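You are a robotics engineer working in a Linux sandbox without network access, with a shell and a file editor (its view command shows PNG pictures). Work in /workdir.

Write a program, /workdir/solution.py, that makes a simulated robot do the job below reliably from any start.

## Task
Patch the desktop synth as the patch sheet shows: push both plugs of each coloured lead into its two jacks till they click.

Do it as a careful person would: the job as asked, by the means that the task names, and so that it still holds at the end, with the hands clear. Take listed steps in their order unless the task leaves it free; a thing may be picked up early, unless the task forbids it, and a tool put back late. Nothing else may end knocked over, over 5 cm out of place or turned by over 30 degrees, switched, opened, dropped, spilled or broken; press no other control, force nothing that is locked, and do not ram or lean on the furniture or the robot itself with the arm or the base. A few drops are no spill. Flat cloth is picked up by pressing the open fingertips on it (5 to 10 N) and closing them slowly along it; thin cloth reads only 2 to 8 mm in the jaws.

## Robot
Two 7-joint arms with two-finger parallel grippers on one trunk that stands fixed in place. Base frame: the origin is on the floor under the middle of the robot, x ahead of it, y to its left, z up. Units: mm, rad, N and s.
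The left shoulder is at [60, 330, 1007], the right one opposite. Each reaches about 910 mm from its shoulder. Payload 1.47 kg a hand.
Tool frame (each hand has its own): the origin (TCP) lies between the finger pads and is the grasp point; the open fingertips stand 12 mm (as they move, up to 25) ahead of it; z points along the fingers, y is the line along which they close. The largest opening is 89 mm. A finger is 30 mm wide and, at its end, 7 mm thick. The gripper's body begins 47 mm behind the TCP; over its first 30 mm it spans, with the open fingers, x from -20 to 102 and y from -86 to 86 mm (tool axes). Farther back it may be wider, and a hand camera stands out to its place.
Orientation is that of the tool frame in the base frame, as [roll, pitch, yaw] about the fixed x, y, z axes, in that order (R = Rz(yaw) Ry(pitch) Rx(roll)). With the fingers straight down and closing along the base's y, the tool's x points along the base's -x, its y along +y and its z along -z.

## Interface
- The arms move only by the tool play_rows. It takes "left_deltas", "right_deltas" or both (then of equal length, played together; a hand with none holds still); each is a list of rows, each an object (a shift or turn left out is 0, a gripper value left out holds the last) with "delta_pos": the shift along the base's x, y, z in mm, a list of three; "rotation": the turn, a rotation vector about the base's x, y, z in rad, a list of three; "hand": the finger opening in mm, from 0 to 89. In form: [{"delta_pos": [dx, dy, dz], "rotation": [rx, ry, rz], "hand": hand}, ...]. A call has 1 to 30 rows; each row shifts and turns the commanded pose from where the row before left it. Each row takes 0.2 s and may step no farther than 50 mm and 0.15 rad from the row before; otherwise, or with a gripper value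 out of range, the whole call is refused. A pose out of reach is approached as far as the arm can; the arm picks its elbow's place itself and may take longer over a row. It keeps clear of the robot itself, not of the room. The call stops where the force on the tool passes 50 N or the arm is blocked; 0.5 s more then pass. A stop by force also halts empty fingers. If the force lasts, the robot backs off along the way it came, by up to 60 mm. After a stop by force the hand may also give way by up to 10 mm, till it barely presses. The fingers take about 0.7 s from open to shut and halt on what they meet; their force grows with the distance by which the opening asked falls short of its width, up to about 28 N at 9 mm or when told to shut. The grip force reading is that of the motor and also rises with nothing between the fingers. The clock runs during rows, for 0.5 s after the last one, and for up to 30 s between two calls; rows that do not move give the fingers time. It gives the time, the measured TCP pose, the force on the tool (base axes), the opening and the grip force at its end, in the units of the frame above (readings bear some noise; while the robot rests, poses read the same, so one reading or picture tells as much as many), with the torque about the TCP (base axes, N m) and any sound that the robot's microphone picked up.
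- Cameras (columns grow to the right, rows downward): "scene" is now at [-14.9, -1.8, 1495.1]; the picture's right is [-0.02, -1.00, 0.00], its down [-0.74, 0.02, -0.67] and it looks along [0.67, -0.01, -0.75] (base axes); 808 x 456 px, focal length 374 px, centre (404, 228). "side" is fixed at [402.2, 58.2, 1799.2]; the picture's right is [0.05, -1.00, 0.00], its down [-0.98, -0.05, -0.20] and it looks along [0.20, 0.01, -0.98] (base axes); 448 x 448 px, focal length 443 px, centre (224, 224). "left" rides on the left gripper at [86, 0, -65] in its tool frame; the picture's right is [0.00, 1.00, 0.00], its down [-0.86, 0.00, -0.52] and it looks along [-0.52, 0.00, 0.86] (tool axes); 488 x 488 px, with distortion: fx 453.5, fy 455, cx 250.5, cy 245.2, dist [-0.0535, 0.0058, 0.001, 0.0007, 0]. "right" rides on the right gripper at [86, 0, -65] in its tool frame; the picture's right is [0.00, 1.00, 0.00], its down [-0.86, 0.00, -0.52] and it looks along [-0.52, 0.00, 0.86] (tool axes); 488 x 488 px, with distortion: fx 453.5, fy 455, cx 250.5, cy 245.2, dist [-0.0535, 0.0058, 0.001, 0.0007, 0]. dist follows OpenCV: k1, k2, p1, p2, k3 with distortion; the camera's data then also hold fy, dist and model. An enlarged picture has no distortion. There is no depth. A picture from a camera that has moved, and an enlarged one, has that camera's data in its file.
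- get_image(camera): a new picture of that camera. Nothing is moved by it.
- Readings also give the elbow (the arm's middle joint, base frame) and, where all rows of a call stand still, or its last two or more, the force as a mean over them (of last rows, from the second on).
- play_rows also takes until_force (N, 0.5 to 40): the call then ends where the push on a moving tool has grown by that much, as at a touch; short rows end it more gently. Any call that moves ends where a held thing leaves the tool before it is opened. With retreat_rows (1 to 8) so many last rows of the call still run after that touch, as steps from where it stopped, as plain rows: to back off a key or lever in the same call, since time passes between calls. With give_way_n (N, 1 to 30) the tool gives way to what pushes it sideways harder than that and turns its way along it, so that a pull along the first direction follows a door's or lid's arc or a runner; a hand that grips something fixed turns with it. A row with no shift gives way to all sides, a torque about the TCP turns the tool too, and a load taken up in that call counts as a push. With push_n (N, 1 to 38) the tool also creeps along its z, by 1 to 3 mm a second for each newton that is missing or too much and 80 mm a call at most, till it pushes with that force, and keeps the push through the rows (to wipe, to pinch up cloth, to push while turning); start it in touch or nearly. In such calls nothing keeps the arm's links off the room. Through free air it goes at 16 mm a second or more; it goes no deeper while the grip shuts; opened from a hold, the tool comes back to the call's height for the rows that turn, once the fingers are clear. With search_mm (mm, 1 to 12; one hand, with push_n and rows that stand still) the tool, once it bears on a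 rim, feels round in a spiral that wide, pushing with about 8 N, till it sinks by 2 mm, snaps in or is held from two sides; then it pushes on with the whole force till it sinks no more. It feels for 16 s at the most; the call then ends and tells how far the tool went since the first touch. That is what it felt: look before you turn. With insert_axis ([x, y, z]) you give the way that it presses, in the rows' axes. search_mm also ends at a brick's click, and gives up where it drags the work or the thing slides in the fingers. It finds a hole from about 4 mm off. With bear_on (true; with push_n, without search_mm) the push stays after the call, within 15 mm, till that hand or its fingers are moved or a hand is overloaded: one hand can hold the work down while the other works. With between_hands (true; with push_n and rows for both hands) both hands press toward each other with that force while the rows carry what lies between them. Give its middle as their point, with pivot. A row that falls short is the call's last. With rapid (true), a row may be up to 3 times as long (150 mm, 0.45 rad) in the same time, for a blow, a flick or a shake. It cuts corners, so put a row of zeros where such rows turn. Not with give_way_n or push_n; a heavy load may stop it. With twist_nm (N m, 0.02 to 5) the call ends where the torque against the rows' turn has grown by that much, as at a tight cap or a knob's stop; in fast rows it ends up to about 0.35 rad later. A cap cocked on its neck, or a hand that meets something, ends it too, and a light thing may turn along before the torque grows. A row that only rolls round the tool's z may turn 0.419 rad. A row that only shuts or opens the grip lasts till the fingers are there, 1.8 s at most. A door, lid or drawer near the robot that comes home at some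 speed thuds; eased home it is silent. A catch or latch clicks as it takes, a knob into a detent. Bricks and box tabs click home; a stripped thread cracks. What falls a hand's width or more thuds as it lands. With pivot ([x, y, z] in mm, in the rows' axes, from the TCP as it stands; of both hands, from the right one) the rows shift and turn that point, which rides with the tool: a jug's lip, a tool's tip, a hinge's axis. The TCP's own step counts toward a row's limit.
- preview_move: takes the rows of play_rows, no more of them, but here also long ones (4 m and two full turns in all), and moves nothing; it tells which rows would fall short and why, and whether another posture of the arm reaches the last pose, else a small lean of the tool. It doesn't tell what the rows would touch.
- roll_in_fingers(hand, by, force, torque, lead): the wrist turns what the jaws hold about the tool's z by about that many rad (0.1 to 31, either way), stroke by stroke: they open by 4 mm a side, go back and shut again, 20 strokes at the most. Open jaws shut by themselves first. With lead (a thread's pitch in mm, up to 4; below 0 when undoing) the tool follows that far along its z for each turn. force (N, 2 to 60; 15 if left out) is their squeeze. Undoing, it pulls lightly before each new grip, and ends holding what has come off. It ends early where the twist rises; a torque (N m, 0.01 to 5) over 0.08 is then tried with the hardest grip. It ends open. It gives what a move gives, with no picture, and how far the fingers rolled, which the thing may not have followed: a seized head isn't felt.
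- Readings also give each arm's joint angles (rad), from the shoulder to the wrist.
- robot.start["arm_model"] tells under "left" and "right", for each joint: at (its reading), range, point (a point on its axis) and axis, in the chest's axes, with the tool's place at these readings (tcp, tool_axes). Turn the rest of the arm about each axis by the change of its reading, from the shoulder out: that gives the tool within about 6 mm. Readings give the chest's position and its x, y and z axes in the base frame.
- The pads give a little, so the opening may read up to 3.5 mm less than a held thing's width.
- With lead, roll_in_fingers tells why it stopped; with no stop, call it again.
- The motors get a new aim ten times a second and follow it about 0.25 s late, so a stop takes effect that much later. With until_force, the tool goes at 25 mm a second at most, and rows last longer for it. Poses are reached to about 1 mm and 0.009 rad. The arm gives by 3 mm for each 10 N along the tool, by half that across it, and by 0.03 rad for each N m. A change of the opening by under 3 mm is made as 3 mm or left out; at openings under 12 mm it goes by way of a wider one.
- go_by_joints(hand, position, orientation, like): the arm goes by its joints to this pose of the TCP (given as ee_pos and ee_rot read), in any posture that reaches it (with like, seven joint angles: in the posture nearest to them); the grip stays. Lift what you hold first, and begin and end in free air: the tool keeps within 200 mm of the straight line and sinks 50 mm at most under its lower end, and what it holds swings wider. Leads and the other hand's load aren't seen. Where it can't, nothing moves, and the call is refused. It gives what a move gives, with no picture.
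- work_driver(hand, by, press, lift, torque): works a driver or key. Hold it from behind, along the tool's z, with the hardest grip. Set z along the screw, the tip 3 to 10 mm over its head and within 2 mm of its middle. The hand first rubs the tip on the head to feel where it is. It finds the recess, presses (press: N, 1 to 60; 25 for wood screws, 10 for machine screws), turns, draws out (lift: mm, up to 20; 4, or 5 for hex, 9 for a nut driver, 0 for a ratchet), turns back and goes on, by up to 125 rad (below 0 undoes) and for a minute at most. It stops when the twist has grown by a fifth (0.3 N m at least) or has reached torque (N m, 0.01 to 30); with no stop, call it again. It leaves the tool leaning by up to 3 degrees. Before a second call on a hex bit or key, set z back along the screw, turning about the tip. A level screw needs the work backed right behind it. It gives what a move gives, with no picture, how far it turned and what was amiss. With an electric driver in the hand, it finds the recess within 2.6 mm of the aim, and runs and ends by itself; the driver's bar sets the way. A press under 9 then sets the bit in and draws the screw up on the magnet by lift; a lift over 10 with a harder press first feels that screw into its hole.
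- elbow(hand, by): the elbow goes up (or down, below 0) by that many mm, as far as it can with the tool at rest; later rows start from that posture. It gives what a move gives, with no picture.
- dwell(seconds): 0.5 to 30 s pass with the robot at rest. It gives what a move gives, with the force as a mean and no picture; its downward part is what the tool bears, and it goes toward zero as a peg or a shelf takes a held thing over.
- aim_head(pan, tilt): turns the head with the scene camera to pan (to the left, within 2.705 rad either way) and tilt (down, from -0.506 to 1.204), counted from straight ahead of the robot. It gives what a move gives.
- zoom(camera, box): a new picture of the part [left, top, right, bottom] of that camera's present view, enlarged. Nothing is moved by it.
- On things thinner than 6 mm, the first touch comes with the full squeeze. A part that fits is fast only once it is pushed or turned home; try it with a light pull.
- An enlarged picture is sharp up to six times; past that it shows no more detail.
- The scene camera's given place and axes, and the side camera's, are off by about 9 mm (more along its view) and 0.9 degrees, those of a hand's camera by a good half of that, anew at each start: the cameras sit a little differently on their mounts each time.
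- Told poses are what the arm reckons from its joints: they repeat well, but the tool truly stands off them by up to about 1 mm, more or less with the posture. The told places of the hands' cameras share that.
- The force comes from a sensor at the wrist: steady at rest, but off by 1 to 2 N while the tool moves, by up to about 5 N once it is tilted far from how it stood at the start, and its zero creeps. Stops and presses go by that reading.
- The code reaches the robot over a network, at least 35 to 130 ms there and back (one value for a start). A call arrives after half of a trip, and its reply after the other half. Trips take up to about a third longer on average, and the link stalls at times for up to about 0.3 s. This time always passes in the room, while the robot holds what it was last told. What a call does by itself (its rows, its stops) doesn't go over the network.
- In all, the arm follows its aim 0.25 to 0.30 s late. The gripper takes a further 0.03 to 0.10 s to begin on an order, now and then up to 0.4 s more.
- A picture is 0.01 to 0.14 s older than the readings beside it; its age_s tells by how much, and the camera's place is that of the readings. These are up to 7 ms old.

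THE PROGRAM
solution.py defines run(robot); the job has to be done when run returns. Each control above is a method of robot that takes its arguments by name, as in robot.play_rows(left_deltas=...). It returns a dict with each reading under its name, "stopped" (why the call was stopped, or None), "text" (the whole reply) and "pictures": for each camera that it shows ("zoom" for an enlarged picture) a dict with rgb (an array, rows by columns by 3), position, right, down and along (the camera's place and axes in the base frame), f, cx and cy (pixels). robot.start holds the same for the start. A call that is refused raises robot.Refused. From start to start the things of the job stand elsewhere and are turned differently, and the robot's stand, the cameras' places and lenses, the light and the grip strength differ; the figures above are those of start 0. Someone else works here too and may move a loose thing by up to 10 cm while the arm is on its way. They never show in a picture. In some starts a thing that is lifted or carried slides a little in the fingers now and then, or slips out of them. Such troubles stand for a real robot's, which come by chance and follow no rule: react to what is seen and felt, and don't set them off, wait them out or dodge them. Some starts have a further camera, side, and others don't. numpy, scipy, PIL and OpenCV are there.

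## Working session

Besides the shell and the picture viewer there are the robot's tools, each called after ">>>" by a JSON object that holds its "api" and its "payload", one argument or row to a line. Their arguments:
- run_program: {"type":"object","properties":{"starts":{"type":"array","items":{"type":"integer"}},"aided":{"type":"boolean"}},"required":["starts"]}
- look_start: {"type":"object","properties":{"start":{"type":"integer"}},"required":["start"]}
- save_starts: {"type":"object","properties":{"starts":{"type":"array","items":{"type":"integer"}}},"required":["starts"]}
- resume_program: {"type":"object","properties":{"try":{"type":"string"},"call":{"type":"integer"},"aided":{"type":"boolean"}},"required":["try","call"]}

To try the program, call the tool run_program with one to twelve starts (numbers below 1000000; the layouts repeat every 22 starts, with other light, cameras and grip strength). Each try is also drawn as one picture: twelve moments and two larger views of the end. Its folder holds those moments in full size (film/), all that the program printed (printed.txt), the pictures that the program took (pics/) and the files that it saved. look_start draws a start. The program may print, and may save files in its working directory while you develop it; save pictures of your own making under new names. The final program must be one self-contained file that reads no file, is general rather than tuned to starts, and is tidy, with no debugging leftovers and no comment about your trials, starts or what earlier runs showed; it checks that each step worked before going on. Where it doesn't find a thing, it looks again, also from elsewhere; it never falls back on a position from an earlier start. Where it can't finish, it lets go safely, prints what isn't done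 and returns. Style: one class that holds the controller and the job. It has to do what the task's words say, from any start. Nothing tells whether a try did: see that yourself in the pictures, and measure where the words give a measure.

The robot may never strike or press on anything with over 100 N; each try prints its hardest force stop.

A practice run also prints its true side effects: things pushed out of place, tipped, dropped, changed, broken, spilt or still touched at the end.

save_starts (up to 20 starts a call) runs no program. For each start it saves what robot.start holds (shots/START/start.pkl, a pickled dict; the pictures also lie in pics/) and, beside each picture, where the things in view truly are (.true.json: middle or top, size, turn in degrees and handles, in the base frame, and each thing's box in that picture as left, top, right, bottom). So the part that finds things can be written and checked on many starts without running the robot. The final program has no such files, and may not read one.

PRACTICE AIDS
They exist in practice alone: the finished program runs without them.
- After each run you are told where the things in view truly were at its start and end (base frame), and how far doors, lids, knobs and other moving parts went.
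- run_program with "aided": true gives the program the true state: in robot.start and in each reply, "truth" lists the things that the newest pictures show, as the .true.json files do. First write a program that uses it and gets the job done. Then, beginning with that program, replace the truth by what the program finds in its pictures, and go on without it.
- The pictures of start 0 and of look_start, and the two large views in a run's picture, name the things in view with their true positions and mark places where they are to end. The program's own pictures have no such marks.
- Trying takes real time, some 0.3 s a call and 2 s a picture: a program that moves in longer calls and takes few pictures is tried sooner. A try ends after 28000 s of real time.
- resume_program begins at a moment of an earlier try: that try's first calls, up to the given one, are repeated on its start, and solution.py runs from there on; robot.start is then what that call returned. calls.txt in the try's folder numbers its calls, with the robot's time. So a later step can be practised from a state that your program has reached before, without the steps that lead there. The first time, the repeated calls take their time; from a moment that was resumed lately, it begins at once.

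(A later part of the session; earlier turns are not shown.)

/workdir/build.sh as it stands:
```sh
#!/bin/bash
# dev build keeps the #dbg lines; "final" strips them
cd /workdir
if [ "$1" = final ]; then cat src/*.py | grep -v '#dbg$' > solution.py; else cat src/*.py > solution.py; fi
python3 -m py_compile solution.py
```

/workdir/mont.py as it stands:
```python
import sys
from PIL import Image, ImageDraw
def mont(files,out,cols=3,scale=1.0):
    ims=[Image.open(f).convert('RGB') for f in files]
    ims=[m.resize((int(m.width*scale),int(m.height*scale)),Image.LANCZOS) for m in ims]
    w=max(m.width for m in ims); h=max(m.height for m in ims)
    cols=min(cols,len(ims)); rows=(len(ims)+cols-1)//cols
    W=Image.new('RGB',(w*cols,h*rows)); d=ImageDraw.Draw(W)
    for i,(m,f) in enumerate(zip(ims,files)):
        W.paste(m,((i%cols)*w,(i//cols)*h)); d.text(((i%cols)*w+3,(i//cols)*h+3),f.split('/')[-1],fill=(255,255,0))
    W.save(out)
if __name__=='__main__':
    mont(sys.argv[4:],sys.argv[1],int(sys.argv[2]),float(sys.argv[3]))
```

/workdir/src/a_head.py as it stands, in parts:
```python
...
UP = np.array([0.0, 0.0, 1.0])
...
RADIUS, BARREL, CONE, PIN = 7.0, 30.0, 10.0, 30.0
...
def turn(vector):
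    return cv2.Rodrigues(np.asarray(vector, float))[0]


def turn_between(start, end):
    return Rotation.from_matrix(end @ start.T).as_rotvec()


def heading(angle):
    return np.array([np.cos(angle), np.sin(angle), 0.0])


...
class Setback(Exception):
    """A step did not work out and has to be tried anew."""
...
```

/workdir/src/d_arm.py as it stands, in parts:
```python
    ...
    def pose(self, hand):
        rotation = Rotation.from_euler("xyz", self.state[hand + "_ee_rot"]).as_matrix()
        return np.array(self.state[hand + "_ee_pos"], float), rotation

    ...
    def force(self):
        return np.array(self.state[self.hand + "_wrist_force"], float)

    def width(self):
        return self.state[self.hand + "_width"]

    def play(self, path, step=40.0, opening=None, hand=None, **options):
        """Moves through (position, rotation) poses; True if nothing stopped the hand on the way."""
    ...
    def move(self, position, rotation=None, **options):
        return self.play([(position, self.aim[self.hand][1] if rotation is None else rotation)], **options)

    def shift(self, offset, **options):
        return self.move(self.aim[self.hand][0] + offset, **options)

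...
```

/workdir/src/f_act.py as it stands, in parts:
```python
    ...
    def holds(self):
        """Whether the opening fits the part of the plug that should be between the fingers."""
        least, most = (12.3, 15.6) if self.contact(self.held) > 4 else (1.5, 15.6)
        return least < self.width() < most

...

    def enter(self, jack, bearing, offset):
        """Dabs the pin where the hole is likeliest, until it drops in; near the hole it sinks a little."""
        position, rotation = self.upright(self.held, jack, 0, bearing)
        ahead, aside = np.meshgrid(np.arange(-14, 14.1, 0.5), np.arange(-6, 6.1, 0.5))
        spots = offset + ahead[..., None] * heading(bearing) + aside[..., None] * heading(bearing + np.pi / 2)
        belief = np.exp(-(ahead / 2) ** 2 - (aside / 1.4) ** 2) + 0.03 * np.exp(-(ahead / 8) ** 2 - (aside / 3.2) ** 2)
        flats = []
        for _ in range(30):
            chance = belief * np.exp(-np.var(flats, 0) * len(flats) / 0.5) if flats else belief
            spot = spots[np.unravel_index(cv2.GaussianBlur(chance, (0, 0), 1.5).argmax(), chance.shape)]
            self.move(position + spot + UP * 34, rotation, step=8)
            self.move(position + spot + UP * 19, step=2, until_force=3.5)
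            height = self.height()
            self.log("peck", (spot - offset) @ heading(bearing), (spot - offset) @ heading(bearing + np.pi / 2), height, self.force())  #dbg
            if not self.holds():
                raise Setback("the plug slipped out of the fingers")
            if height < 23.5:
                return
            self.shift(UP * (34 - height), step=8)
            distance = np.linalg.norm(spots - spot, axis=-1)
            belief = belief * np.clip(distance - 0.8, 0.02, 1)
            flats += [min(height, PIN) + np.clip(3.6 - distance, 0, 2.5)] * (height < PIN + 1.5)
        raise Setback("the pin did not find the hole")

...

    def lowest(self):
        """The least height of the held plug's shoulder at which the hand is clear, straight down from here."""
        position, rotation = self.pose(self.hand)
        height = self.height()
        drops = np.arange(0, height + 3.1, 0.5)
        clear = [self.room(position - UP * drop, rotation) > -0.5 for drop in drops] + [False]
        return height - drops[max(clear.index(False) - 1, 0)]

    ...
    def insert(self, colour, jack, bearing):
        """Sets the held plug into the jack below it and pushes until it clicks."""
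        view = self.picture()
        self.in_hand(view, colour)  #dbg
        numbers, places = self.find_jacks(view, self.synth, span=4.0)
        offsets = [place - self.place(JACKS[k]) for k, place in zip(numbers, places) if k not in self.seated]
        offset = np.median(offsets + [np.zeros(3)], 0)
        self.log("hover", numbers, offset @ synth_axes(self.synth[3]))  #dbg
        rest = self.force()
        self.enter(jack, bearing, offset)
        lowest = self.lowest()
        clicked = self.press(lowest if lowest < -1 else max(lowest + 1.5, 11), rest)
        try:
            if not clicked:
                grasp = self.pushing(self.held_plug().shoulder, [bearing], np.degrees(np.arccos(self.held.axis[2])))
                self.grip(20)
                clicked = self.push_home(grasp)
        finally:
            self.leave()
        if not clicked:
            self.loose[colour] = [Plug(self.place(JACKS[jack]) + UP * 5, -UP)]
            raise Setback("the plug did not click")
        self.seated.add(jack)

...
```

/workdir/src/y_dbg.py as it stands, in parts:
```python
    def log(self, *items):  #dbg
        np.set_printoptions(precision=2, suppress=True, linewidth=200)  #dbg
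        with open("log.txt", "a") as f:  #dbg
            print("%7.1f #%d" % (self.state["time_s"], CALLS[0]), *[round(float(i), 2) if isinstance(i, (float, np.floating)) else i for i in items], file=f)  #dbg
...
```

```bash
cd /workdir; grep -v '   \.' runs/012_start0/log.txt | cut -c1-200 | grep -v "jacks \|survey" | sed 's/array//g' | head -110
```

```text
    7.4 #5 synth 0.86 [667.15  24.3  800.    -0.06]
    7.4 #7 patch {'red': (2, 8), 'orange': (0, 9), 'yellow': (1, 10), 'green': (5, 12), 'blue': (3, 14), 'purple': (7, 13), 'pink': (6, 15)}
   29.3 #24 ranks {'red': 110, 'orange': 150, 'yellow': -37, 'green': -71, 'blue': 114, 'purple': 8, 'pink': 85}
   29.3 #24 ====  green 5
   32.5 #26 follow 0.89 0.89 [0, 1, 2, 3, 4, 5, 6, 7, 8, 9, 10, 11, 12, 13, 14, 15] [-1.2  -0.06  0.   -0.69]
   39.9 #31 found green [(1.0, ([-152. , -107.2,  -52.2]), ([-0.3 , -0.95, -0.  ])), (0.99, ([-162.4, -150. ,  -52. ]), ([-0.3 , -0.95, -0.  ]))]
   39.9 #31 plan left direct 0.4 [-151.96 -107.16  -52.2 ] [-0. -0.  1.] [-19.11   0.    24.81] 79.0 24.0 False
   46.0 #34 close 1.0 1.0 [-0.56  0.37  1.12] [-0.  0.  0.]
   50.0 #37 touch 0.63 [-0.2 -0.1  0. ]
   51.1 #38 grip 14.1 [-19.48  -0.    25.47] -79.13 25.5
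   51.1 #38 carry room 49.86 38
   61.6 #41 in hand 0.74 [ 0.48  0.6  -0.44] [0.01 0.   0.04]
   61.6 #41 hover [5, 7, 11, 12, 15] [-0.45  0.66  0.  ]
   65.1 #43 peck 0.0 0.0 19.07 [1.4 0.6 1.5]
   65.9 #44 press 18.49 [-0.6  0.7  3. ] cmd [ 0.31 -0.43 -2.01] lean [-0. -0.  0.] T [0.06, 0.24, -0.12] 
   66.6 #45 press 16.53 [0.4 0.5 4.1] cmd [-0.1   0.02 -2.51] lean [-0. -0.  0.] T [0.04, 0.12, -0.08] 
   67.4 #46 press 13.33 [0.7 0.6 3.5] cmd [-0.16  0.09 -1.81] lean [-0.  0.  0.] T [0.03, 0.15, -0.14] 
   68.1 #47 press 11.63 [ 0.1 -0.3  3.6] cmd [-0.02  0.2  -2.61] lean [-0.  0.  0.] T [0.0, 0.14, -0.13] 
   68.9 #48 press 10.38 [1.2 0.5 5.5] cmd [-0.38 -0.1  -3.81] lean [-0.  0.  0.] T [0.1, 0.09, -0.11] 
   69.6 #49 press 9.23 [-0.9  0.9  6.9] cmd [ 0.14  0.17 -5.21] lean [0.01 0.   0.  ] T [0.02, 0.1, -0.13] 
   70.4 #50 press 8.98 [ 0.6 -0.1  8.9] cmd [ 0.12  0.69 -7.31] lean [0. 0. 0.] T [-0.03, 0.08, -0.1] 
   71.1 #51 press 5.12 [-1.1  0.4  7.9] cmd [ 0.13  0.75 -6.01] lean [ 0.    0.01 -0.01] T [-0.02, 0.06, -0.15] 
   71.9 #52 press 3.73 [ 1.4 -0.1  8.3] cmd [-0.35  0.59 -7.21] lean [ 0.  0. -0.] T [-0.01, -0.01, -0.11] 
   72.6 #53 press 0.32 [-1.4  0.5  8.2] cmd [ 0.04  0.76 -6.21] lean [-0.    0.    0.01] T [0.03, 0.1, -0.1] 
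   73.4 #54   NOTE l 1 {} off [ 0.45 -0.93  7.11] F [1.7, 0.2, 9.3] q [-1.62 -1.61  2.    1.93  0.33 -0.75  1.22]  ['heard: snap']
   73.4 #54 press -1.41 [ 1.  -0.1  8.5] cmd [-0.45  0.93 -7.11] lean [ 0.  0. -0.] T [-0.03, -0.06, -0.1] heard: snap
   76.8 #57 ====  green 12
   81.8 #60 follow 0.87 0.87 [0, 1, 2, 3, 4, 6, 7, 8, 9, 10, 11, 12, 14, 15] [1.03 0.47 0.   0.6 ]
   86.3 #64 found green [(1.0, ([63.4, -0.6,  0.2]), ([ 0.04, -0.02, -1.  ])), (0.95, ([ 15.1, -65.9, -36.2]), ([-0.67, -0.05, -0.74]))]
   86.3 #64 plan left direct 0.5 [ 15.12 -65.94 -36.2 ] [-0.74 -0.06  0.67] [-7.62  0.   32.23] 50.0 24.0 False
   91.0 #67 close 0.94 0.93 [ 0.02 -0.02 -0.32] [-0.01 -0.    0.01]
   94.0 #69 touch -0.08 [-0.1  0.   0.1]
   95.0 #70 grip 14.1 [-7.78  0.   31.92] -51.2 18.0
   95.0 #70 carry room 32.45 19
  112.8 #72 in hand 0.88 [ 3.99 -0.35  0.31] [ 0.06 -0.02  0.07]
  112.8 #72 hover [10, 11, 13] [ 0.43 -0.    0.  ]
  116.2 #74 peck 0.0 0.0 19.15 [0.6 0.7 0.8]
  117.0 #75 press 18.09 [-0.6  0.6  2.7] cmd [-0.39 -0.29 -1.58] lean [ 0. -0. -0.] T [-0.01, 0.11, -0.06] 
  117.7 #76 press 17.15 [-1.6  0.8  5.1] cmd [-0.6  -0.08 -3.08] lean [ 0.  0. -0.] T [0.01, 0.09, -0.04] 
  118.5 #77 press 16.33 [-0.5  0.3  5.8] cmd [-1.06  0.2  -4.68] lean [ 0.  0. -0.] T [0.0, 0.03, -0.03] 
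  119.2 #78 press 12.65 [ 0.2 -0.1  4.6] cmd [-0.93  0.61 -3.58] lean [ 0.    0.01 -0.  ] T [-0.03, 0.01, -0.04] 
  120.0 #79 press 11.29 [ 0.  -0.7  5. ] cmd [-0.76  0.07 -3.84] lean [-0.  0. -0.] T [-0.1, 0.01, -0.06] 
  120.7 #80 press 11.19 [-1.1  0.5  6.7] cmd [-0.76 -0.07 -5.24] lean [0.   0.01 0.  ] T [-0.08, -0.01, -0.04] 
  121.5 #81 press 11.09 [-2.3  1.5  8.7] cmd [-1.25 -0.1  -6.74] lean [-0.    0.01 -0.  ] T [-0.02, -0.03, -0.04] 
  122.2 #82 press 10.05 [-0.1 -0.1  8.8] cmd [-1.55  0.33 -7.14] lean [ 0. -0. -0.] T [-0.1, -0.05, -0.07] 
  123.1 #83 pushing 51.2 6
  126.7 #87 press 10.28 [-0.5  0.5  3. ] cmd [-0.3   0.42 -2.75] lean [-0. -0. -0.] T [-0.01, 0.15, -0.08] 
  127.5 #88 press 10.2 [-1.9  0.2  6.2] cmd [-0.37  0.39 -5.15] lean [ 0. -0. -0.] T [-0.02, 0.17, -0.06] 
  128.2 #89 press 10.1 [-1.6  0.5  9.5] cmd [-1.14  0.66 -7.45] lean [ 0. -0. -0.] T [-0.04, 0.08, -0.07] 
  129.0 #90 press 9.92 [-2.8  1.1 11.9] cmd [-1.8   0.74 -9.75] lean [0.   0.01 0.  ] T [-0.07, 0.07, -0.06] 
  129.7 #91 press 9.45 [ 0.7  0.  12.9] cmd [ -2.48   1.12 -11.75] lean [0.   0.01 0.  ] T [-0.07, -0.08, -0.05] 
  130.5 #92 press 8.86 [-3.   1.8 16.3] cmd [ -2.53   1.02 -13.75] lean [0.   0.01 0.  ] T [-0.05, -0.02, -0.04] 
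  131.2 #93 press 5.79 [ 1.3 -0.5 14.2] cmd [ -3.18   1.25 -13.15] lean [0. 0. 0.] T [-0.11, -0.11, -0.06] 
  132.0 #94 press 2.68 [ 0.4  0.2 14. ] cmd [ -2.93   1.68 -12.65] lean [0.01 0.01 0.  ] T [-0.09, -0.11, -0.05] 
  132.8 #95 press 0.3 [ 0.2 -0.3 14.6] cmd [ -2.89   1.55 -12.75] lean [-0. -0.  0.] T [-0.12, -0.06, -0.08] 
  133.6 #96   NOTE l 1 {} off [ 2.72 -1.34 13.45] F [-0.4, 0.5, 15.7] q [ 1.04  1.04 -0.93  1.61 -1.03 -0.4   1.7 ]  ['heard: snap']
  133.6 #96 press -1.5 [-0.6  0.2 15.5] cmd [ -2.72   1.34 -13.45] lean [0. 0. 0.] T [-0.12, -0.04, -0.05] heard: snap
  137.4 #99 ====  yellow 1
  161.8 #117 follow 0.85 0.85 [0, 1, 2, 3, 4, 6, 7, 14, 15] [ 0.07 -0.13  0.   -0.07]
  168.0 #122 found yellow [(1.0, ([ 180.3, -123.5,  -50.8]), ([-0.07,  1.  , -0.  ])), (1.0, ([173.5, -79.9, -51.5]), ([-0.07,  1.  , -0.  ]))]
  168.0 #122 plan right direct 1.02 [173.55 -79.92 -51.48] [-0.12 -0.01  0.99] [-18.6   -0.    27.46] 79.0 24.0 False
  172.6 #125 close 1.0 1.0 [ 0.19  0.06 -0.48] [ 0.  0. -0.]
  176.8 #128 touch 0.59 [ 0.  -0.2 -0.3]
  177.8 #129 grip 13.4 [-18.78  -0.    27.99] -79.0 14.5
  177.8 #129 carry room 23.07 38
  190.1 #132 in hand 0.71 [ 0.34 -0.81  0.3 ] [ 0.   -0.01  0.01]
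  190.1 #132 hover [1, 10] [0.32 0.34 0.  ]
  193.5 #134 peck 0.0 0.0 18.49 [ 1.9 -3.   0.5]
  194.3 #135 press 17.21 [-0.1 -2.6  3.5] cmd [ 0.38 -0.22 -0.63] lean [ 0.01 -0.    0.01] T [-0.06, -0.13, 0.0] 
  195.0 #136 press 16.5 [ 0.1 -1.6  4.8] cmd [ 0.44 -0.93 -2.33] lean [-0.  0.  0.] T [0.01, -0.17, 0.03] 
  195.8 #137 press 14.05 [ 0.  -1.3  4.5] cmd [ 0.48 -1.49 -2.33] lean [-0.01  0.01 -0.  ] T [0.02, -0.18, 0.01] 
  196.5 #138 press 11.46 [1.2 0.2 4.5] cmd [ 0.18 -2.05 -2.53] lean [-0.01  0.01 -0.  ] T [0.08, -0.19, 0.04] 
  197.3 #139 press 10.39 [ 0.2 -0.6  6.2] cmd [ 0.4  -1.98 -3.93] lean [-0. -0. -0.] T [0.07, -0.2, 0.06] 
  198.0 #140 press 9.93 [-1.  -1.5  8.3] cmd [ 0.57 -2.19 -5.93] lean [-0. -0. -0.] T [0.03, -0.19, 0.03] 
  198.9 #141 press 9.56 [-1.8 -2.1 10.1] cmd [ 0.22 -3.11 -8.03] lean [-0. -0. -0.] T [0.02, -0.19, 0.03] 
  199.7 #142 press 9.25 [-1.2 -1.4 11.8] cmd [ -0.21  -3.75 -10.03] lean [0.   0.   0.01] T [0.05, -0.26, 0.01] 
  200.4 #143 press 8.52 [-1.1 -1.  13.7] cmd [ -0.93  -3.74 -11.73] lean [-0.    0.01  0.01] T [0.1, -0.31, 0.06] 
  201.2 #144 press 8.05 [-1.8 -1.4 15.4] cmd [ -1.52  -4.19 -13.83] lean [-0.01  0.01 -0.  ] T [0.11, -0.37, 0.05] 
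  201.9 #145 press 3.87 [ 0.5 -0.3 13.3] cmd [ -1.85  -4.98 -12.13] lean [-0.    0.01 -0.  ] T [0.15, -0.4, 0.09] 
  202.7 #146 press 1.78 [ 1.3  1.4 13.7] cmd [ -2.17  -5.08 -12.73] lean [-0.    0.01 -0.  ] T [0.18, -0.43, 0.05] 
  203.4 #147   NOTE r 1 {} off [ 1.72  4.59 12.33] F [0.6, -0.7, 13.1] q [ 0.29  0.98  0.56  1.66 -2.67  1.02  2.46]  ['heard: snap']
  203.4 #147 press -1.17 [ 0.4  0.  13.7] cmd [ -1.72  -4.59 -12.33] lean [-0.  0.  0.] T [0.13, -0.4, 0.04] heard: snap
  207.1 #150 ====  yellow 10
  216.0 #155 follow 0.87 0.87 [0, 2, 3, 4, 6, 7, 8, 10, 13, 15] [-0.1   0.12  0.    0.03]
  220.7 #159 found yellow [(1.0, ([-104.7,    0.5,   -0.4]), ([-0.01, -0.  , -1.  ])), (0.93, ([-46.7, -65.5, -37. ]), ([-0.7 ,  0.1 , -0.71]))]
  220.7 #159 plan left direct 1.13 [-46.73 -65.54 -37.01] [-0.7  0.1  0.7] [-10.16   0.    30.61] 57.0 24.0 False
  225.4 #162 close 0.93 0.95 [-0.35  0.31  0.45] [-0.01  0.01  0.01]
  228.4 #164 touch -0.03 [ 0.1 -0.1  0. ]
  229.4 #165 grip 14.1 [-10.37   0.    30.62] -57.64 19.5
  229.4 #165 carry room 29.19 21
  240.7 #167 in hand 0.68 [ 0.04  0.73 -0.77] [ 0.01 -0.    0.01]
  240.7 #167 hover [8, 11] [0.62 0.23 0.  ]
  244.1 #169 peck 0.0 0.0 24.1 [1.5 0.4 1.4]
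```

```bash
cd /workdir && nproc; free -g | head -2; ls -la --time-style=full-iso runs/012_start0 runs/011_start0 | cut -c30-; ls -la --time-style=full-iso runs/012_start0/pics/*.png | cut -c40- | awk '{print $2,$3,$NF}' | head -12; head -5 runs/012_start0/calls.txt
```

```text
2
               total        used        free      shared  buff/cache   available
Mem:               3           0           3           0           0           3


4096 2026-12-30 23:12:56.512974125 +0000 .
4096 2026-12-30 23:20:15.432992638 +0000 ..
8319 1970-01-01 00:00:00.000000000 +0000 calls.txt
4096 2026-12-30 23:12:56.304974116 +0000 film
1439 1970-01-01 00:00:00.000000000 +0000 film.png
5432 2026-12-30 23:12:29.240364362 +0000 log.txt
2288 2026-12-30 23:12:30.354292769 +0000 pics
 128 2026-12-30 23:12:30.416973025 +0000 printed.txt
7696 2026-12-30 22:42:16.212406434 +0000 solution.py



4096 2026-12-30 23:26:29.301008407 +0000 .
4096 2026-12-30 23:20:15.432992638 +0000 ..
3639 1970-01-01 00:00:00.000000000 +0000 calls.txt
4096 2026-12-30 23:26:29.285008407 +0000 film
8193 1970-01-01 00:00:00.000000000 +0000 film.png
5083 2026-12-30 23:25:58.431908781 +0000 log.txt
4096 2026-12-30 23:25:46.230647194 +0000 pics
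1158 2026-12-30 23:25:58.431908781 +0000 printed.txt
5760 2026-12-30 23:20:15.439113803 +0000 solution.py
00:00:00.000000000 +0000 runs/012_start0/pics/000_left.png
00:00:00.000000000 +0000 runs/012_start0/pics/000_right.png
00:00:00.000000000 +0000 runs/012_start0/pics/000_scene.png
00:00:00.000000000 +0000 runs/012_start0/pics/000_side.png
00:00:00.000000000 +0000 runs/012_start0/pics/004_scene.png
00:00:00.000000000 +0000 runs/012_start0/pics/005_scene.png
00:00:00.000000000 +0000 runs/012_start0/pics/006_zoom.png
00:00:00.000000000 +0000 runs/012_start0/pics/007_scene.png
00:00:00.000000000 +0000 runs/012_start0/pics/008_zoom.png
00:00:00.000000000 +0000 runs/012_start0/pics/010_left.png
00:00:00.000000000 +0000 runs/012_start0/pics/012_left.png
00:00:00.000000000 +0000 runs/012_start0/pics/015_left.png
1 3.8 s go_by_joints
2 7.4 s go_by_joints
3 7.5 s get_image
4 7.8 s get_image
5 7.9 s zoom
```

```bash
cd /workdir && cat > ed.py <<'E'
def sub(f,a,b):
    s=open('/workdir/src/'+f).read()
    assert s.count(a)==1,(f,a,s.count(a))
    open('/workdir/src/'+f,'w').write(s.replace(a,b))
def between(f,a,b,new):
    s=open('/workdir/src/'+f).read()
    i=s.index(a); j=s.index(b,i) if b else len(s)
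    open('/workdir/src/'+f,'w').write(s[:i]+new+s[j:])
E
python3 - <<'E'
from ed import *
between('f_act.py','    def enter(','    def lowest(','''    def enter(self, jack, bearing, offset, rest):
        """Dabs the pin where the hole is likeliest, until it drops in; near the hole it sinks a little."""
        position, rotation = self.upright(self.held, jack, 0, bearing)
        ahead, aside = np.meshgrid(np.arange(-14, 14.1, 0.5), np.arange(-6, 6.1, 0.5))
        spots = offset + ahead[..., None] * heading(bearing) + aside[..., None] * heading(bearing + np.pi / 2)
        belief = np.exp(-(ahead / 2) ** 2 - (aside / 1.4) ** 2) + 0.03 * np.exp(-(ahead / 8) ** 2 - (aside / 3.2) ** 2)
        flats, above = [], 40
        for _ in range(30):
            chance = belief * np.exp(-np.var(flats, 0) * len(flats) / 0.5) if flats else belief
            spot = spots[np.unravel_index(cv2.GaussianBlur(chance, (0, 0), 1.5).argmax(), chance.shape)]
            self.play([(position + spot + UP * above, rotation), (position + spot + UP * (above - 4), rotation)],
                      step=8, until_force=3.5)
            self.move(position + spot + UP * 19, step=2, until_force=3.5)
            height = self.height()
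            self.log("peck", (spot - offset) @ heading(bearing), (spot - offset) @ heading(bearing + np.pi / 2), height, self.force() - rest)  #dbg
            if 22 < height < 27:
                self.press(21, rest, most=7)
            if not self.holds():
                raise Setback("the plug slipped out of the fingers")
            if self.height() < 22:
                return
            above = max(height, PIN) + 7
            self.shift(UP * (above - self.height()), step=8)
            distance = np.linalg.norm(spots - spot, axis=-1)
            belief = belief * np.clip(distance - 0.8, 0.02, 1)
            flats.append(min(height, PIN + 0.5) + np.clip(3.6 - distance, 0, 2.5))
        raise Setback("the pin did not find the hole")

    def press(self, lowest, rest, most=40):
        """Pushes the held plug straight down, at most to this height of its shoulder; True once it has clicked.

        The hand yields to side loads, since they would jam the pin and shift the synth. Rest is the force without load.
        """
        upright = self.aim[self.hand][1]
        clicked = False
        for _ in range(45):
            load, height = self.force() - rest, self.height()
            if clicked or height < lowest or load[2] > most or not self.holds():
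                break
            position, rotation = self.aim[self.hand]
            step = np.append(np.clip(load[:2] * 0.3, -2, 2), -np.clip(height - lowest, 1.5, 3))
            lean = turn_between(self.pose(self.hand)[1], upright)
            going = self.play([(position + step, turn(lean * 0.5) @ rotation)], step=5)
            self.log("press", self.height(), self.force() - rest, self.width(), self.heard)  #dbg
            clicked = "snap" in self.heard or "click" in self.heard
            if not going:
                break
        self.move(*self.pose(self.hand), step=6)
        return clicked

''')
sub('f_act.py','self.enter(jack, bearing, offset)','self.enter(jack, bearing, offset, rest)')
sub('f_act.py','''            self.play([(position + spot + UP * above, rotation), (position + spot + UP * (above - 4), rotation)],
                      step=8, until_force=3.5)
''','''            self.move(position + spot + UP * above, rotation, step=8)
''')
sub('f_act.py','above = max(height, PIN) + 7','above = max(height, PIN) + 4')
sub('f_act.py','flats, above = [], 40','flats, above = [], 37')
E
./build.sh && cat > s.sh <<'E'
#!/bin/bash
# condensed log of a try
grep -v '   \.' $1/log.txt | grep -v " jacks \| survey \| press \| carry room\| close \| touch \|heard: snap\| patch " | sed 's/array//g; s/  */ /g' | cut -c1-${2:-170}
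E
chmod +x s.sh
```

```text
(no output)
```

>>> {"api": "run_program", "payload": {
  "starts": [0,1,2,3,9,14]
}}

```text
start 0: the program ran to its end; ended at 922 s after 669 calls; force stops 0; side effects: none; picture: runs/013_start0/film.png
truly, at the start (base frame, mm): red patch lead middle [769.0, -237.0, 733.0]; red patch plug middle [682.0, -211.0, 737.0], turned -45.0 degrees; red patch plug middle [680.0, -255.0, 737.0], turned 68.0 degrees; orange patch lead middle [820.0, 361.0, 733.0]; orange patch plug middle [733.0, 390.0, 737.0], turned -66.0 degrees; orange patch plug middle [730.0, 346.0, 737.0], turned 21.0 degrees; yellow patch lead middle [567.0, -243.0, 733.0]; yellow patch plug middle [583.0, -153.0, 737.0], turned -12.0 degrees; yellow patch plug middle [539.0, -157.0, 737.0], turned -41.0 degrees; green patch lead middle [586.0, 274.0, 733.0]; green patch plug middle [537.0, 197.0, 737.0], turned -2.0 degrees; green patch plug middle [579.0, 184.0, 737.0], turned 146.0 degrees; blue patch lead middle [810.0, 272.0, 733.0]; blue patch plug middle [721.0, 286.0, 737.0], turned -68.0 degrees; blue patch plug middle [725.0, 242.0, 737.0], turned 78.0 degrees; purple patch lead middle [541.0, -117.0, 733.0]
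truly, at the end (base frame, mm): red patch lead middle [740.0, 104.0, 847.0]; red patch plug middle [735.0, 162.0, 794.0], turned 142.0 degrees; red patch plug middle [679.0, 82.0, 794.0], turned -174.0 degrees; orange patch lead middle [742.0, 158.0, 851.0]; orange patch plug middle [732.0, 121.0, 794.0], turned 40.0 degrees; orange patch plug middle [685.0, 166.0, 794.0], turned 170.0 degrees; yellow patch lead middle [740.0, 122.0, 834.0]; yellow patch plug middle [682.0, 124.0, 794.0], turned -168.0 degrees; yellow patch plug middle [729.0, 79.0, 794.0], turned -162.0 degrees; green patch lead middle [730.0, -32.0, 818.0]; green patch plug middle [723.0, -5.0, 793.0], turned 131.0 degrees; green patch plug middle [670.0, -43.0, 793.0], turned 161.0 degrees; blue patch lead middle [723.0, -17.0, 856.0]; blue patch plug middle [676.0, 40.0, 793.0], turned 173.0 degrees; blue patch plug middle [717.0, -89.0, 793.0], turned -164.0 degrees; purple patch lead middle [714.0, -77.0, 827.0]
All leads are patched.

start 1: the program ran to its end; ended at 959 s after 675 calls; force stops 0; side effects: none; picture: runs/013_start1/film.png
truly, at the start (base frame, mm): red patch lead middle [765.0, -235.0, 733.0]; red patch plug middle [676.0, -216.0, 737.0], turned -41.0 degrees; red patch plug middle [678.0, -260.0, 737.0], turned 73.0 degrees; orange patch lead middle [663.0, 352.0, 733.0]; orange patch plug middle [575.0, 374.0, 737.0], turned -62.0 degrees; orange patch plug middle [575.0, 331.0, 737.0], turned 26.0 degrees; yellow patch lead middle [553.0, -292.0, 733.0]; yellow patch plug middle [572.0, -203.0, 737.0], turned -149.0 degrees; yellow patch plug middle [528.0, -205.0, 737.0], turned -63.0 degrees; green patch lead middle [574.0, 255.0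, 733.0]; green patch plug middle [526.0, 179.0, 737.0], turned -3.0 degrees; green patch plug middle [567.0, 165.0, 737.0], turned 146.0 degrees; blue patch lead middle [751.0, 322.0, 733.0]; blue patch plug middle [665.0, 293.0, 737.0], turned -41.0 degrees; blue patch plug middle [688.0, 256.0, 737.0], turned 105.0 degrees; purple patch lead middle [577.0, -10.0, 733.0]
truly, at the end (base frame, mm): red patch lead middle [705.0, 104.0, 830.0]; red patch plug middle [720.0, 156.0, 793.0], turned 122.0 degrees; red patch plug middle [666.0, 75.0, 793.0], turned -169.0 degrees; orange patch lead middle [692.0, 120.0, 831.0]; orange patch plug middle [670.0, 159.0, 793.0], turned 162.0 degrees; orange patch plug middle [718.0, 114.0, 794.0], turned -146.0 degrees; yellow patch lead middle [723.0, 115.0, 831.0]; yellow patch plug middle [668.0, 117.0, 793.0], turned -162.0 degrees; yellow patch plug middle [716.0, 72.0, 794.0], turned -163.0 degrees; green patch lead middle [715.0, -54.0, 826.0]; green patch plug middle [711.0, -12.0, 794.0], turned 159.0 degrees; green patch plug middle [659.0, -51.0, 793.0], turned 162.0 degrees; blue patch lead middle [713.0, -23.0, 854.0]; blue patch plug middle [663.0, 33.0, 795.0], turned 167.0 degrees; blue patch plug middle [707.0, -96.0, 793.0], turned -167.0 degrees; purple patch lead middle [696.0, -103.0, 827.0]
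All leads are patched.

start 2: the program crashed; ended at 1022 s after 717 calls; force stops 0; side effects: none; picture: runs/013_start2/film.png
truly, at the start (base frame, mm): red patch lead middle [767.0, -250.0, 733.0]; red patch plug middle [686.0, -209.0, 737.0], turned -55.0 degrees; red patch plug middle [677.0, -252.0, 737.0], turned 58.0 degrees; orange patch lead middle [674.0, 370.0, 733.0]; orange patch plug middle [586.0, 394.0, 737.0], turned -63.0 degrees; orange patch plug middle [585.0, 350.0, 737.0], turned 24.0 degrees; yellow patch lead middle [542.0, -207.0, 733.0]; yellow patch plug middle [577.0, -123.0, 737.0], turned -157.0 degrees; yellow patch plug middle [534.0, -117.0, 737.0], turned -124.0 degrees; green patch lead middle [558.0, 274.0, 733.0]; green patch plug middle [523.0, 190.0, 737.0], turned 8.0 degrees; green patch plug middle [567.0, 184.0, 737.0], turned 156.0 degrees; blue patch lead middle [710.0, 263.0, 733.0]; blue patch plug middle [626.0, 295.0, 737.0], turned -80.0 degrees; blue patch plug middle [621.0, 252.0, 737.0], turned 66.0 degrees; purple patch lead middle [551.0, -44.0, 733.0]
truly, at the end (base frame, mm): red patch lead middle [727.0, 114.0, 854.0]; red patch plug middle [716.0, 169.0, 794.0], turned 145.0 degrees; red patch plug middle [673.0, 81.0, 794.0], turned -160.0 degrees; orange patch lead middle [715.0, 193.0, 822.0]; orange patch plug middle [652.0, 230.0, 749.0], turned 105.0 degrees; orange patch plug middle [666.0, 165.0, 797.0], turned 174.0 degrees; yellow patch lead middle [726.0, 131.0, 845.0]; yellow patch plug middle [669.0, 123.0, 793.0], turned -158.0 degrees; yellow patch plug middle [723.0, 85.0, 794.0], turned -145.0 degrees; green patch lead middle [735.0, -35.0, 823.0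]; green patch plug middle [729.0, 1.0, 794.0], turned 170.0 degrees; green patch plug middle [683.0, -45.0, 793.0], turned 164.0 degrees; blue patch lead middle [724.0, -19.0, 855.0]; blue patch plug middle [736.0, -82.0, 794.0], turned 144.0 degrees; blue patch plug middle [676.0, 39.0, 794.0], turned 177.0 degrees; purple patch lead middle [737.0, -101.0, 824.0]
Traceback (most recent call last):
  File "solution.py", line 1387, in run
    Patcher(robot).run()
    ~~~~~~~~~~~~~~~~~~^^
  File "solution.py", line 1367, in run
    self.work()
    ~~~~~~~~~^^
  File "solution.py", line 1361, in work
    self.patch_lead(colour)
    ~~~~~~~~~~~~~~~^^^^^^^^
  File "solution.py", line 1352, in patch_lead
    self.connect(colour, jack)
    ~~~~~~~~~~~~^^^^^^^^^^^^^^
  File "solution.py", line 1321, in connect
    self.insert(colour, jack, insertion[1])
    ~~~~~~~~~~~^^^^^^^^^^^^^^^^^^^^^^^^^^^^
  File "solution.py", line 1223, in insert
    clicked = self.push_home(grasp)
  File "solution.py", line 1201, in push_home
    return self.holds() and self.press(self.lowest(), rest)
                                       ~~~~~~~~~~~^^
  File "solution.py", line 1183, in lowest
    return height - drops[max(clear.index(False) - 1, 0)]
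                    ~~~~~^^^^^^^^^^^^^^^^^^^^^^^^^^^^^^^^
IndexError: index 0 is out of bounds for axis 0 with size 0

start 3: the program ran to its end; ended at 1103 s after 761 calls; force stops 0; side effects: none; picture: runs/013_start3/film.png
truly, at the start (base frame, mm): red patch lead middle [716.0, -234.0, 733.0]; red patch plug middle [628.0, -213.0, 737.0], turned -69.0 degrees; red patch plug middle [628.0, -256.0, 737.0], turned -63.0 degrees; orange patch lead middle [750.0, 321.0, 735.0]; orange patch plug middle [679.0, 377.0, 737.0], turned 64.0 degrees; orange patch plug middle [661.0, 337.0, 737.0], turned 83.0 degrees; yellow patch lead middle [577.0, -244.0, 733.0]; yellow patch plug middle [593.0, -153.0, 737.0], turned -162.0 degrees; yellow patch plug middle [550.0, -161.0, 737.0], turned -113.0 degrees; green patch lead middle [517.0, 302.0, 733.0]; green patch plug middle [536.0, 213.0, 737.0], turned 42.0 degrees; green patch plug middle [575.0, 233.0, 737.0], turned -169.0 degrees; blue patch lead middle [738.0, 272.0, 736.0]; blue patch plug middle [650.0, 293.0, 737.0], turned 90.0 degrees; blue patch plug middle [650.0, 249.0, 737.0], turned 91.0 degrees; purple patch lead middle [539.0, -11.0, 733.0]
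truly, at the end (base frame, mm): red patch lead middle [722.0, 108.0, 829.0]; red patch plug middle [714.0, 163.0, 793.0], turned 153.0 degrees; red patch plug middle [667.0, 77.0, 793.0], turned -165.0 degrees; orange patch lead middle [711.0, 133.0, 821.0]; orange patch plug middle [664.0, 161.0, 793.0], turned 9.0 degrees; orange patch plug middle [715.0, 121.0, 793.0], turned 21.0 degrees; yellow patch lead middle [638.0, 80.0, 801.0]; yellow patch plug middle [665.0, 119.0, 794.0], turned -169.0 degrees; yellow patch plug middle [621.0, 42.0, 748.0], turned 31.0 degrees; green patch lead middle [727.0, -52.0, 828.0]; green patch plug middle [720.0, -5.0, 793.0], turned 159.0 degrees; green patch plug middle [671.0, -49.0, 793.0], turned 161.0 degrees; blue patch lead middle [725.0, -16.0, 838.0]; blue patch plug middle [668.0, 35.0, 793.0], turned 158.0 degrees; blue patch plug middle [723.0, -89.0, 793.0], turned -174.0 degrees; purple patch lead middle [684.0, -97.0, 819.0]
Not plugged in: yellow (back row), pink (front row), pink (back row)

start 9: the program ran to its end; ended at 1913 s after 1392 calls; force stops 0; side effects: none; picture: runs/013_start9/film.png
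truly, at the start (base frame, mm): red patch lead middle [825.0, 279.0, 733.0]; red patch plug middle [748.0, 231.0, 737.0], turned 3.0 degrees; red patch plug middle [779.0, 200.0, 737.0], turned 117.0 degrees; orange patch lead middle [389.0, 717.0, 733.0]; orange patch plug middle [315.0, 660.0, 737.0], turned -30.0 degrees; orange patch plug middle [356.0, 634.0, 737.0], turned 131.0 degrees; yellow patch lead middle [634.0, 118.0, 733.0]; yellow patch plug middle [585.0, 195.0, 737.0], turned -105.0 degrees; yellow patch plug middle [555.0, 163.0, 737.0], turned -18.0 degrees; green patch lead middle [293.0, 505.0, 733.0]; green patch plug middle [323.0, 419.0, 737.0], turned 49.0 degrees; green patch plug middle [360.0, 443.0, 737.0], turned -162.0 degrees; blue patch lead middle [463.0, 673.0, 733.0]; blue patch plug middle [407.0, 605.0, 737.0], turned 144.0 degrees; blue patch plug middle [436.0, 586.0, 737.0], turned -12.0 degrees; purple patch lead middle [516.0, 253.0, 733.0]
truly, at the end (base frame, mm): red patch lead middle [515.0, 467.0, 848.0]; red patch plug middle [506.0, 407.0, 793.0], turned -139.0 degrees; red patch plug middle [478.0, 500.0, 793.0], turned -124.0 degrees; orange patch lead middle [276.0, 404.0, 690.0]; orange patch plug middle [272.0, 408.0, 559.0], turned -105.0 degrees; orange patch plug middle [378.0, 389.0, 738.0], turned -83.0 degrees; yellow patch lead middle [515.0, 470.0, 819.0]; yellow patch plug middle [475.0, 435.0, 793.0], turned -129.0 degrees; yellow patch plug middle [540.0, 444.0, 793.0], turned -101.0 degrees; green patch lead middle [292.0, 504.0, 733.0]; green patch plug middle [318.0, 415.0, 737.0], turned 71.0 degrees; green patch plug middle [360.0, 443.0, 737.0], turned 64.0 degrees; blue patch lead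 middle [606.0, 384.0, 860.0]; blue patch plug middle [538.0, 379.0, 794.0], turned -119.0 degrees; blue patch plug middle [664.0, 331.0, 794.0], turned -78.0 degrees; purple patch lead middle [670.0, 327.0, 820.0]
Not plugged in: orange (front row), orange (back row), green (front row), green (back row)

start 14: the program ran to its end; ended at 1110 s after 766 calls; force stops 0; side effects: none; picture: runs/013_start14/film.png
truly, at the start (base frame, mm): red patch lead middle [738.0, -230.0, 733.0]; red patch plug middle [650.0, -208.0, 737.0], turned -51.0 degrees; red patch plug middle [650.0, -252.0, 737.0], turned 73.0 degrees; orange patch lead middle [799.0, 336.0, 733.0]; orange patch plug middle [733.0, 395.0, 737.0], turned 31.0 degrees; orange patch plug middle [704.0, 351.0, 737.0], turned 53.0 degrees; yellow patch lead middle [511.0, -205.0, 733.0]; yellow patch plug middle [569.0, -134.0, 737.0], turned -177.0 degrees; yellow patch plug middle [529.0, -116.0, 737.0], turned -90.0 degrees; green patch lead middle [537.0, 267.0, 733.0]; green patch plug middle [520.0, 178.0, 737.0], turned 19.0 degrees; green patch plug middle [564.0, 181.0, 737.0], turned 168.0 degrees; blue patch lead middle [815.0, 296.0, 739.0]; blue patch plug middle [734.0, 264.0, 737.0], turned -68.0 degrees; blue patch plug middle [758.0, 236.0, 738.0], turned -57.0 degrees; purple patch lead middle [574.0, -44.0, 733.0]
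truly, at the end (base frame, mm): red patch lead middle [708.0, 104.0, 858.0]; red patch plug middle [706.0, 159.0, 793.0], turned 156.0 degrees; red patch plug middle [651.0, 78.0, 794.0], turned -169.0 degrees; orange patch lead middle [799.0, 336.0, 733.0]; orange patch plug middle [733.0, 395.0, 737.0], turned -14.0 degrees; orange patch plug middle [704.0, 350.0, 737.0], turned 41.0 degrees; yellow patch lead middle [711.0, 119.0, 847.0]; yellow patch plug middle [654.0, 120.0, 794.0], turned -162.0 degrees; yellow patch plug middle [701.0, 75.0, 793.0], turned -157.0 degrees; green patch lead middle [672.0, -43.0, 820.0]; green patch plug middle [643.0, -48.0, 793.0], turned 158.0 degrees; green patch plug middle [696.0, -9.0, 793.0], turned -109.0 degrees; blue patch lead middle [681.0, -25.0, 857.0]; blue patch plug middle [648.0, 36.0, 794.0], turned -25.0 degrees; blue patch plug middle [690.0, -92.0, 796.0], turned -54.0 degrees; purple patch lead middle [696.0, -106.0, 826.0]
Not plugged in: orange (front row), orange (back row)
```

```bash
cd /workdir; cat > z.sh <<'E'
#!/bin/bash
# montage of the last zoom of each given try
f=""; for d in "$@"; do f="$f $(ls $d/pics/*_zoom.png | sort -V | tail -1)"; done
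python3 /workdir/mont.py /workdir/v/a.png ${COLS:-2} ${SC:-0.9} $f
E
chmod +x z.sh; ./z.sh runs/013_start*; for s in 0 1 2 3 14; do echo "== $s"; ./s.sh runs/013_start$s | grep "SETBACK\|NOTE\|REFUSED\|via park\|lay at\|ranks" | cut -c1-200; done
```

```text
== 0
 29.4 #24 ranks {'red': 111, 'orange': 148, 'yellow': -39, 'green': -74, 'blue': 117, 'purple': 6, 'pink': 83}
 279.4 #197 SETBACK purple 7 the plug is no longer where it was
 297.6 #211 SETBACK purple 7 the plug is no longer where it was
 313.7 #223 SETBACK purple 7 the plug is no longer where it was
 332.2 #236 SETBACK purple 7 the plug is no longer where it was
 455.7 #327 via parking -0.18
 567.4 #409 via parking -10.08
 806.3 #584 lay at [-160.59 -111.34 -51. ] [-0.36 0.93 0. ]
== 1
 27.8 #23 ranks {'red': 95, 'orange': 34, 'yellow': -43, 'green': -56, 'blue': 120, 'purple': -53, 'pink': 146}
 190.4 #134 SETBACK purple 7 the plug is no longer where it was
 540.9 #381 via parking 5.73
 804.6 #559 SETBACK pink 6 the plug is no longer where it was
 820.3 #571 SETBACK pink 6 the plug is no longer where it was
== 2
 30.1 #23 ranks {'red': 73, 'orange': 143, 'yellow': -79, 'green': -48, 'blue': 60, 'purple': 36, 'pink': 113}
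 340.3 #244 SETBACK purple 7 the plug did not click
 640.7 #456 REFUSED [ 0.58 0.23 -0.41 2.19 -0.78 0.01 0.92] [-0.59 -0.36 -0. 2.03 -0. 1.47 -0. ]
 663.1 #468 via parking 9.11
 670.1 #472 SETBACK pink 6 the plug is no longer where it was
 837.4 #595 SETBACK orange 0 the fingers met something above the plug
 858.7 #608 SETBACK orange 0 the plug is no longer where it was
 939.0 #659 SETBACK orange 0 the plug lies where the fingers cannot take it
 965.5 #677 SETBACK orange 0 the plug lies where the fingers cannot take it
== 3
 29.2 #23 ranks {'red': 23, 'orange': 110, 'yellow': 66, 'green': -45, 'blue': 61, 'purple': -86, 'pink': 150}
 329.2 #217 SETBACK red 8 the plug is no longer where it was
 625.9 #420 SETBACK yellow 10 the plug did not click
 644.5 #434 SETBACK yellow 10 the plug is no longer where it was
 666.2 #449 SETBACK yellow 10 the plug is no longer where it was
 696.1 #468 SETBACK yellow 10 the fingers met something above the plug
 722.9 #485 lay at [-105. -72. -34.] [-0.71 -0.02 -0.71]
 889.3 #590 via parking -6.69
 902.5 #598 lay at [ 91.41 -111.34 -51. ] [-0.45 0.89 0. ]
 992.9 #668 SETBACK pink 6 the plug did not click
 1028.9 #697 SETBACK pink 6 the plug did not click
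 1063.3 #726 SETBACK pink 6 the plug did not click
 1097.4 #755 SETBACK pink 6 the plug did not click
== 14
 30.8 #23 ranks {'red': 86, 'orange': 302, 'yellow': -52, 'green': -50, 'blue': 180, 'purple': -96, 'pink': 136}
 108.2 #82 SETBACK purple 7 the plug did not click
 318.0 #221 SETBACK green 5 the plug is no longer where it was
 575.2 #395 via parking -12.72
 721.8 #495 lay at [ -7.41 -111.34 -51. ] [-0.44 -0.9 0. ]
 865.9 #597 NOTE l 1 {} off [ 5.88 -6.11 37.33] F [-1.7, 1.9, 2.9] q [ 0.98 0.97 -0.63 1.51 -0.92 -0.14 1.48] stopped in row 1 (left hand): the arm was blocked; the comma
 869.8 #600 SETBACK blue 14 the plug did not click
 906.3 #629 SETBACK blue 14 the plug did not click
 984.8 #682 lay at [-162. -105. -51.] [0.08 1. 0. ]
 986.1 #683 NOTE l 44 {} off [49.44 4.51 87.94] F [0.9, 1.0, -0.2] q [-0.01 0.7 0.12 2.45 -0.24 -1.29 -0.05] stopped in row 3 (left hand): the held thing left the tool; t
 986.1 #683 SETBACK orange 0 the plug slipped out of the fingers
 1020.1 #705 via parking 5.08
 1029.4 #709 SETBACK orange 0 the plug is no longer where it was
 1047.8 #723 SETBACK orange 0 the plug is no longer where it was
 1068.7 #739 SETBACK orange 0 the plug lies where the fingers cannot take it
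 1098.0 #757 SETBACK orange 0 the plug lies where the fingers cannot take it
```

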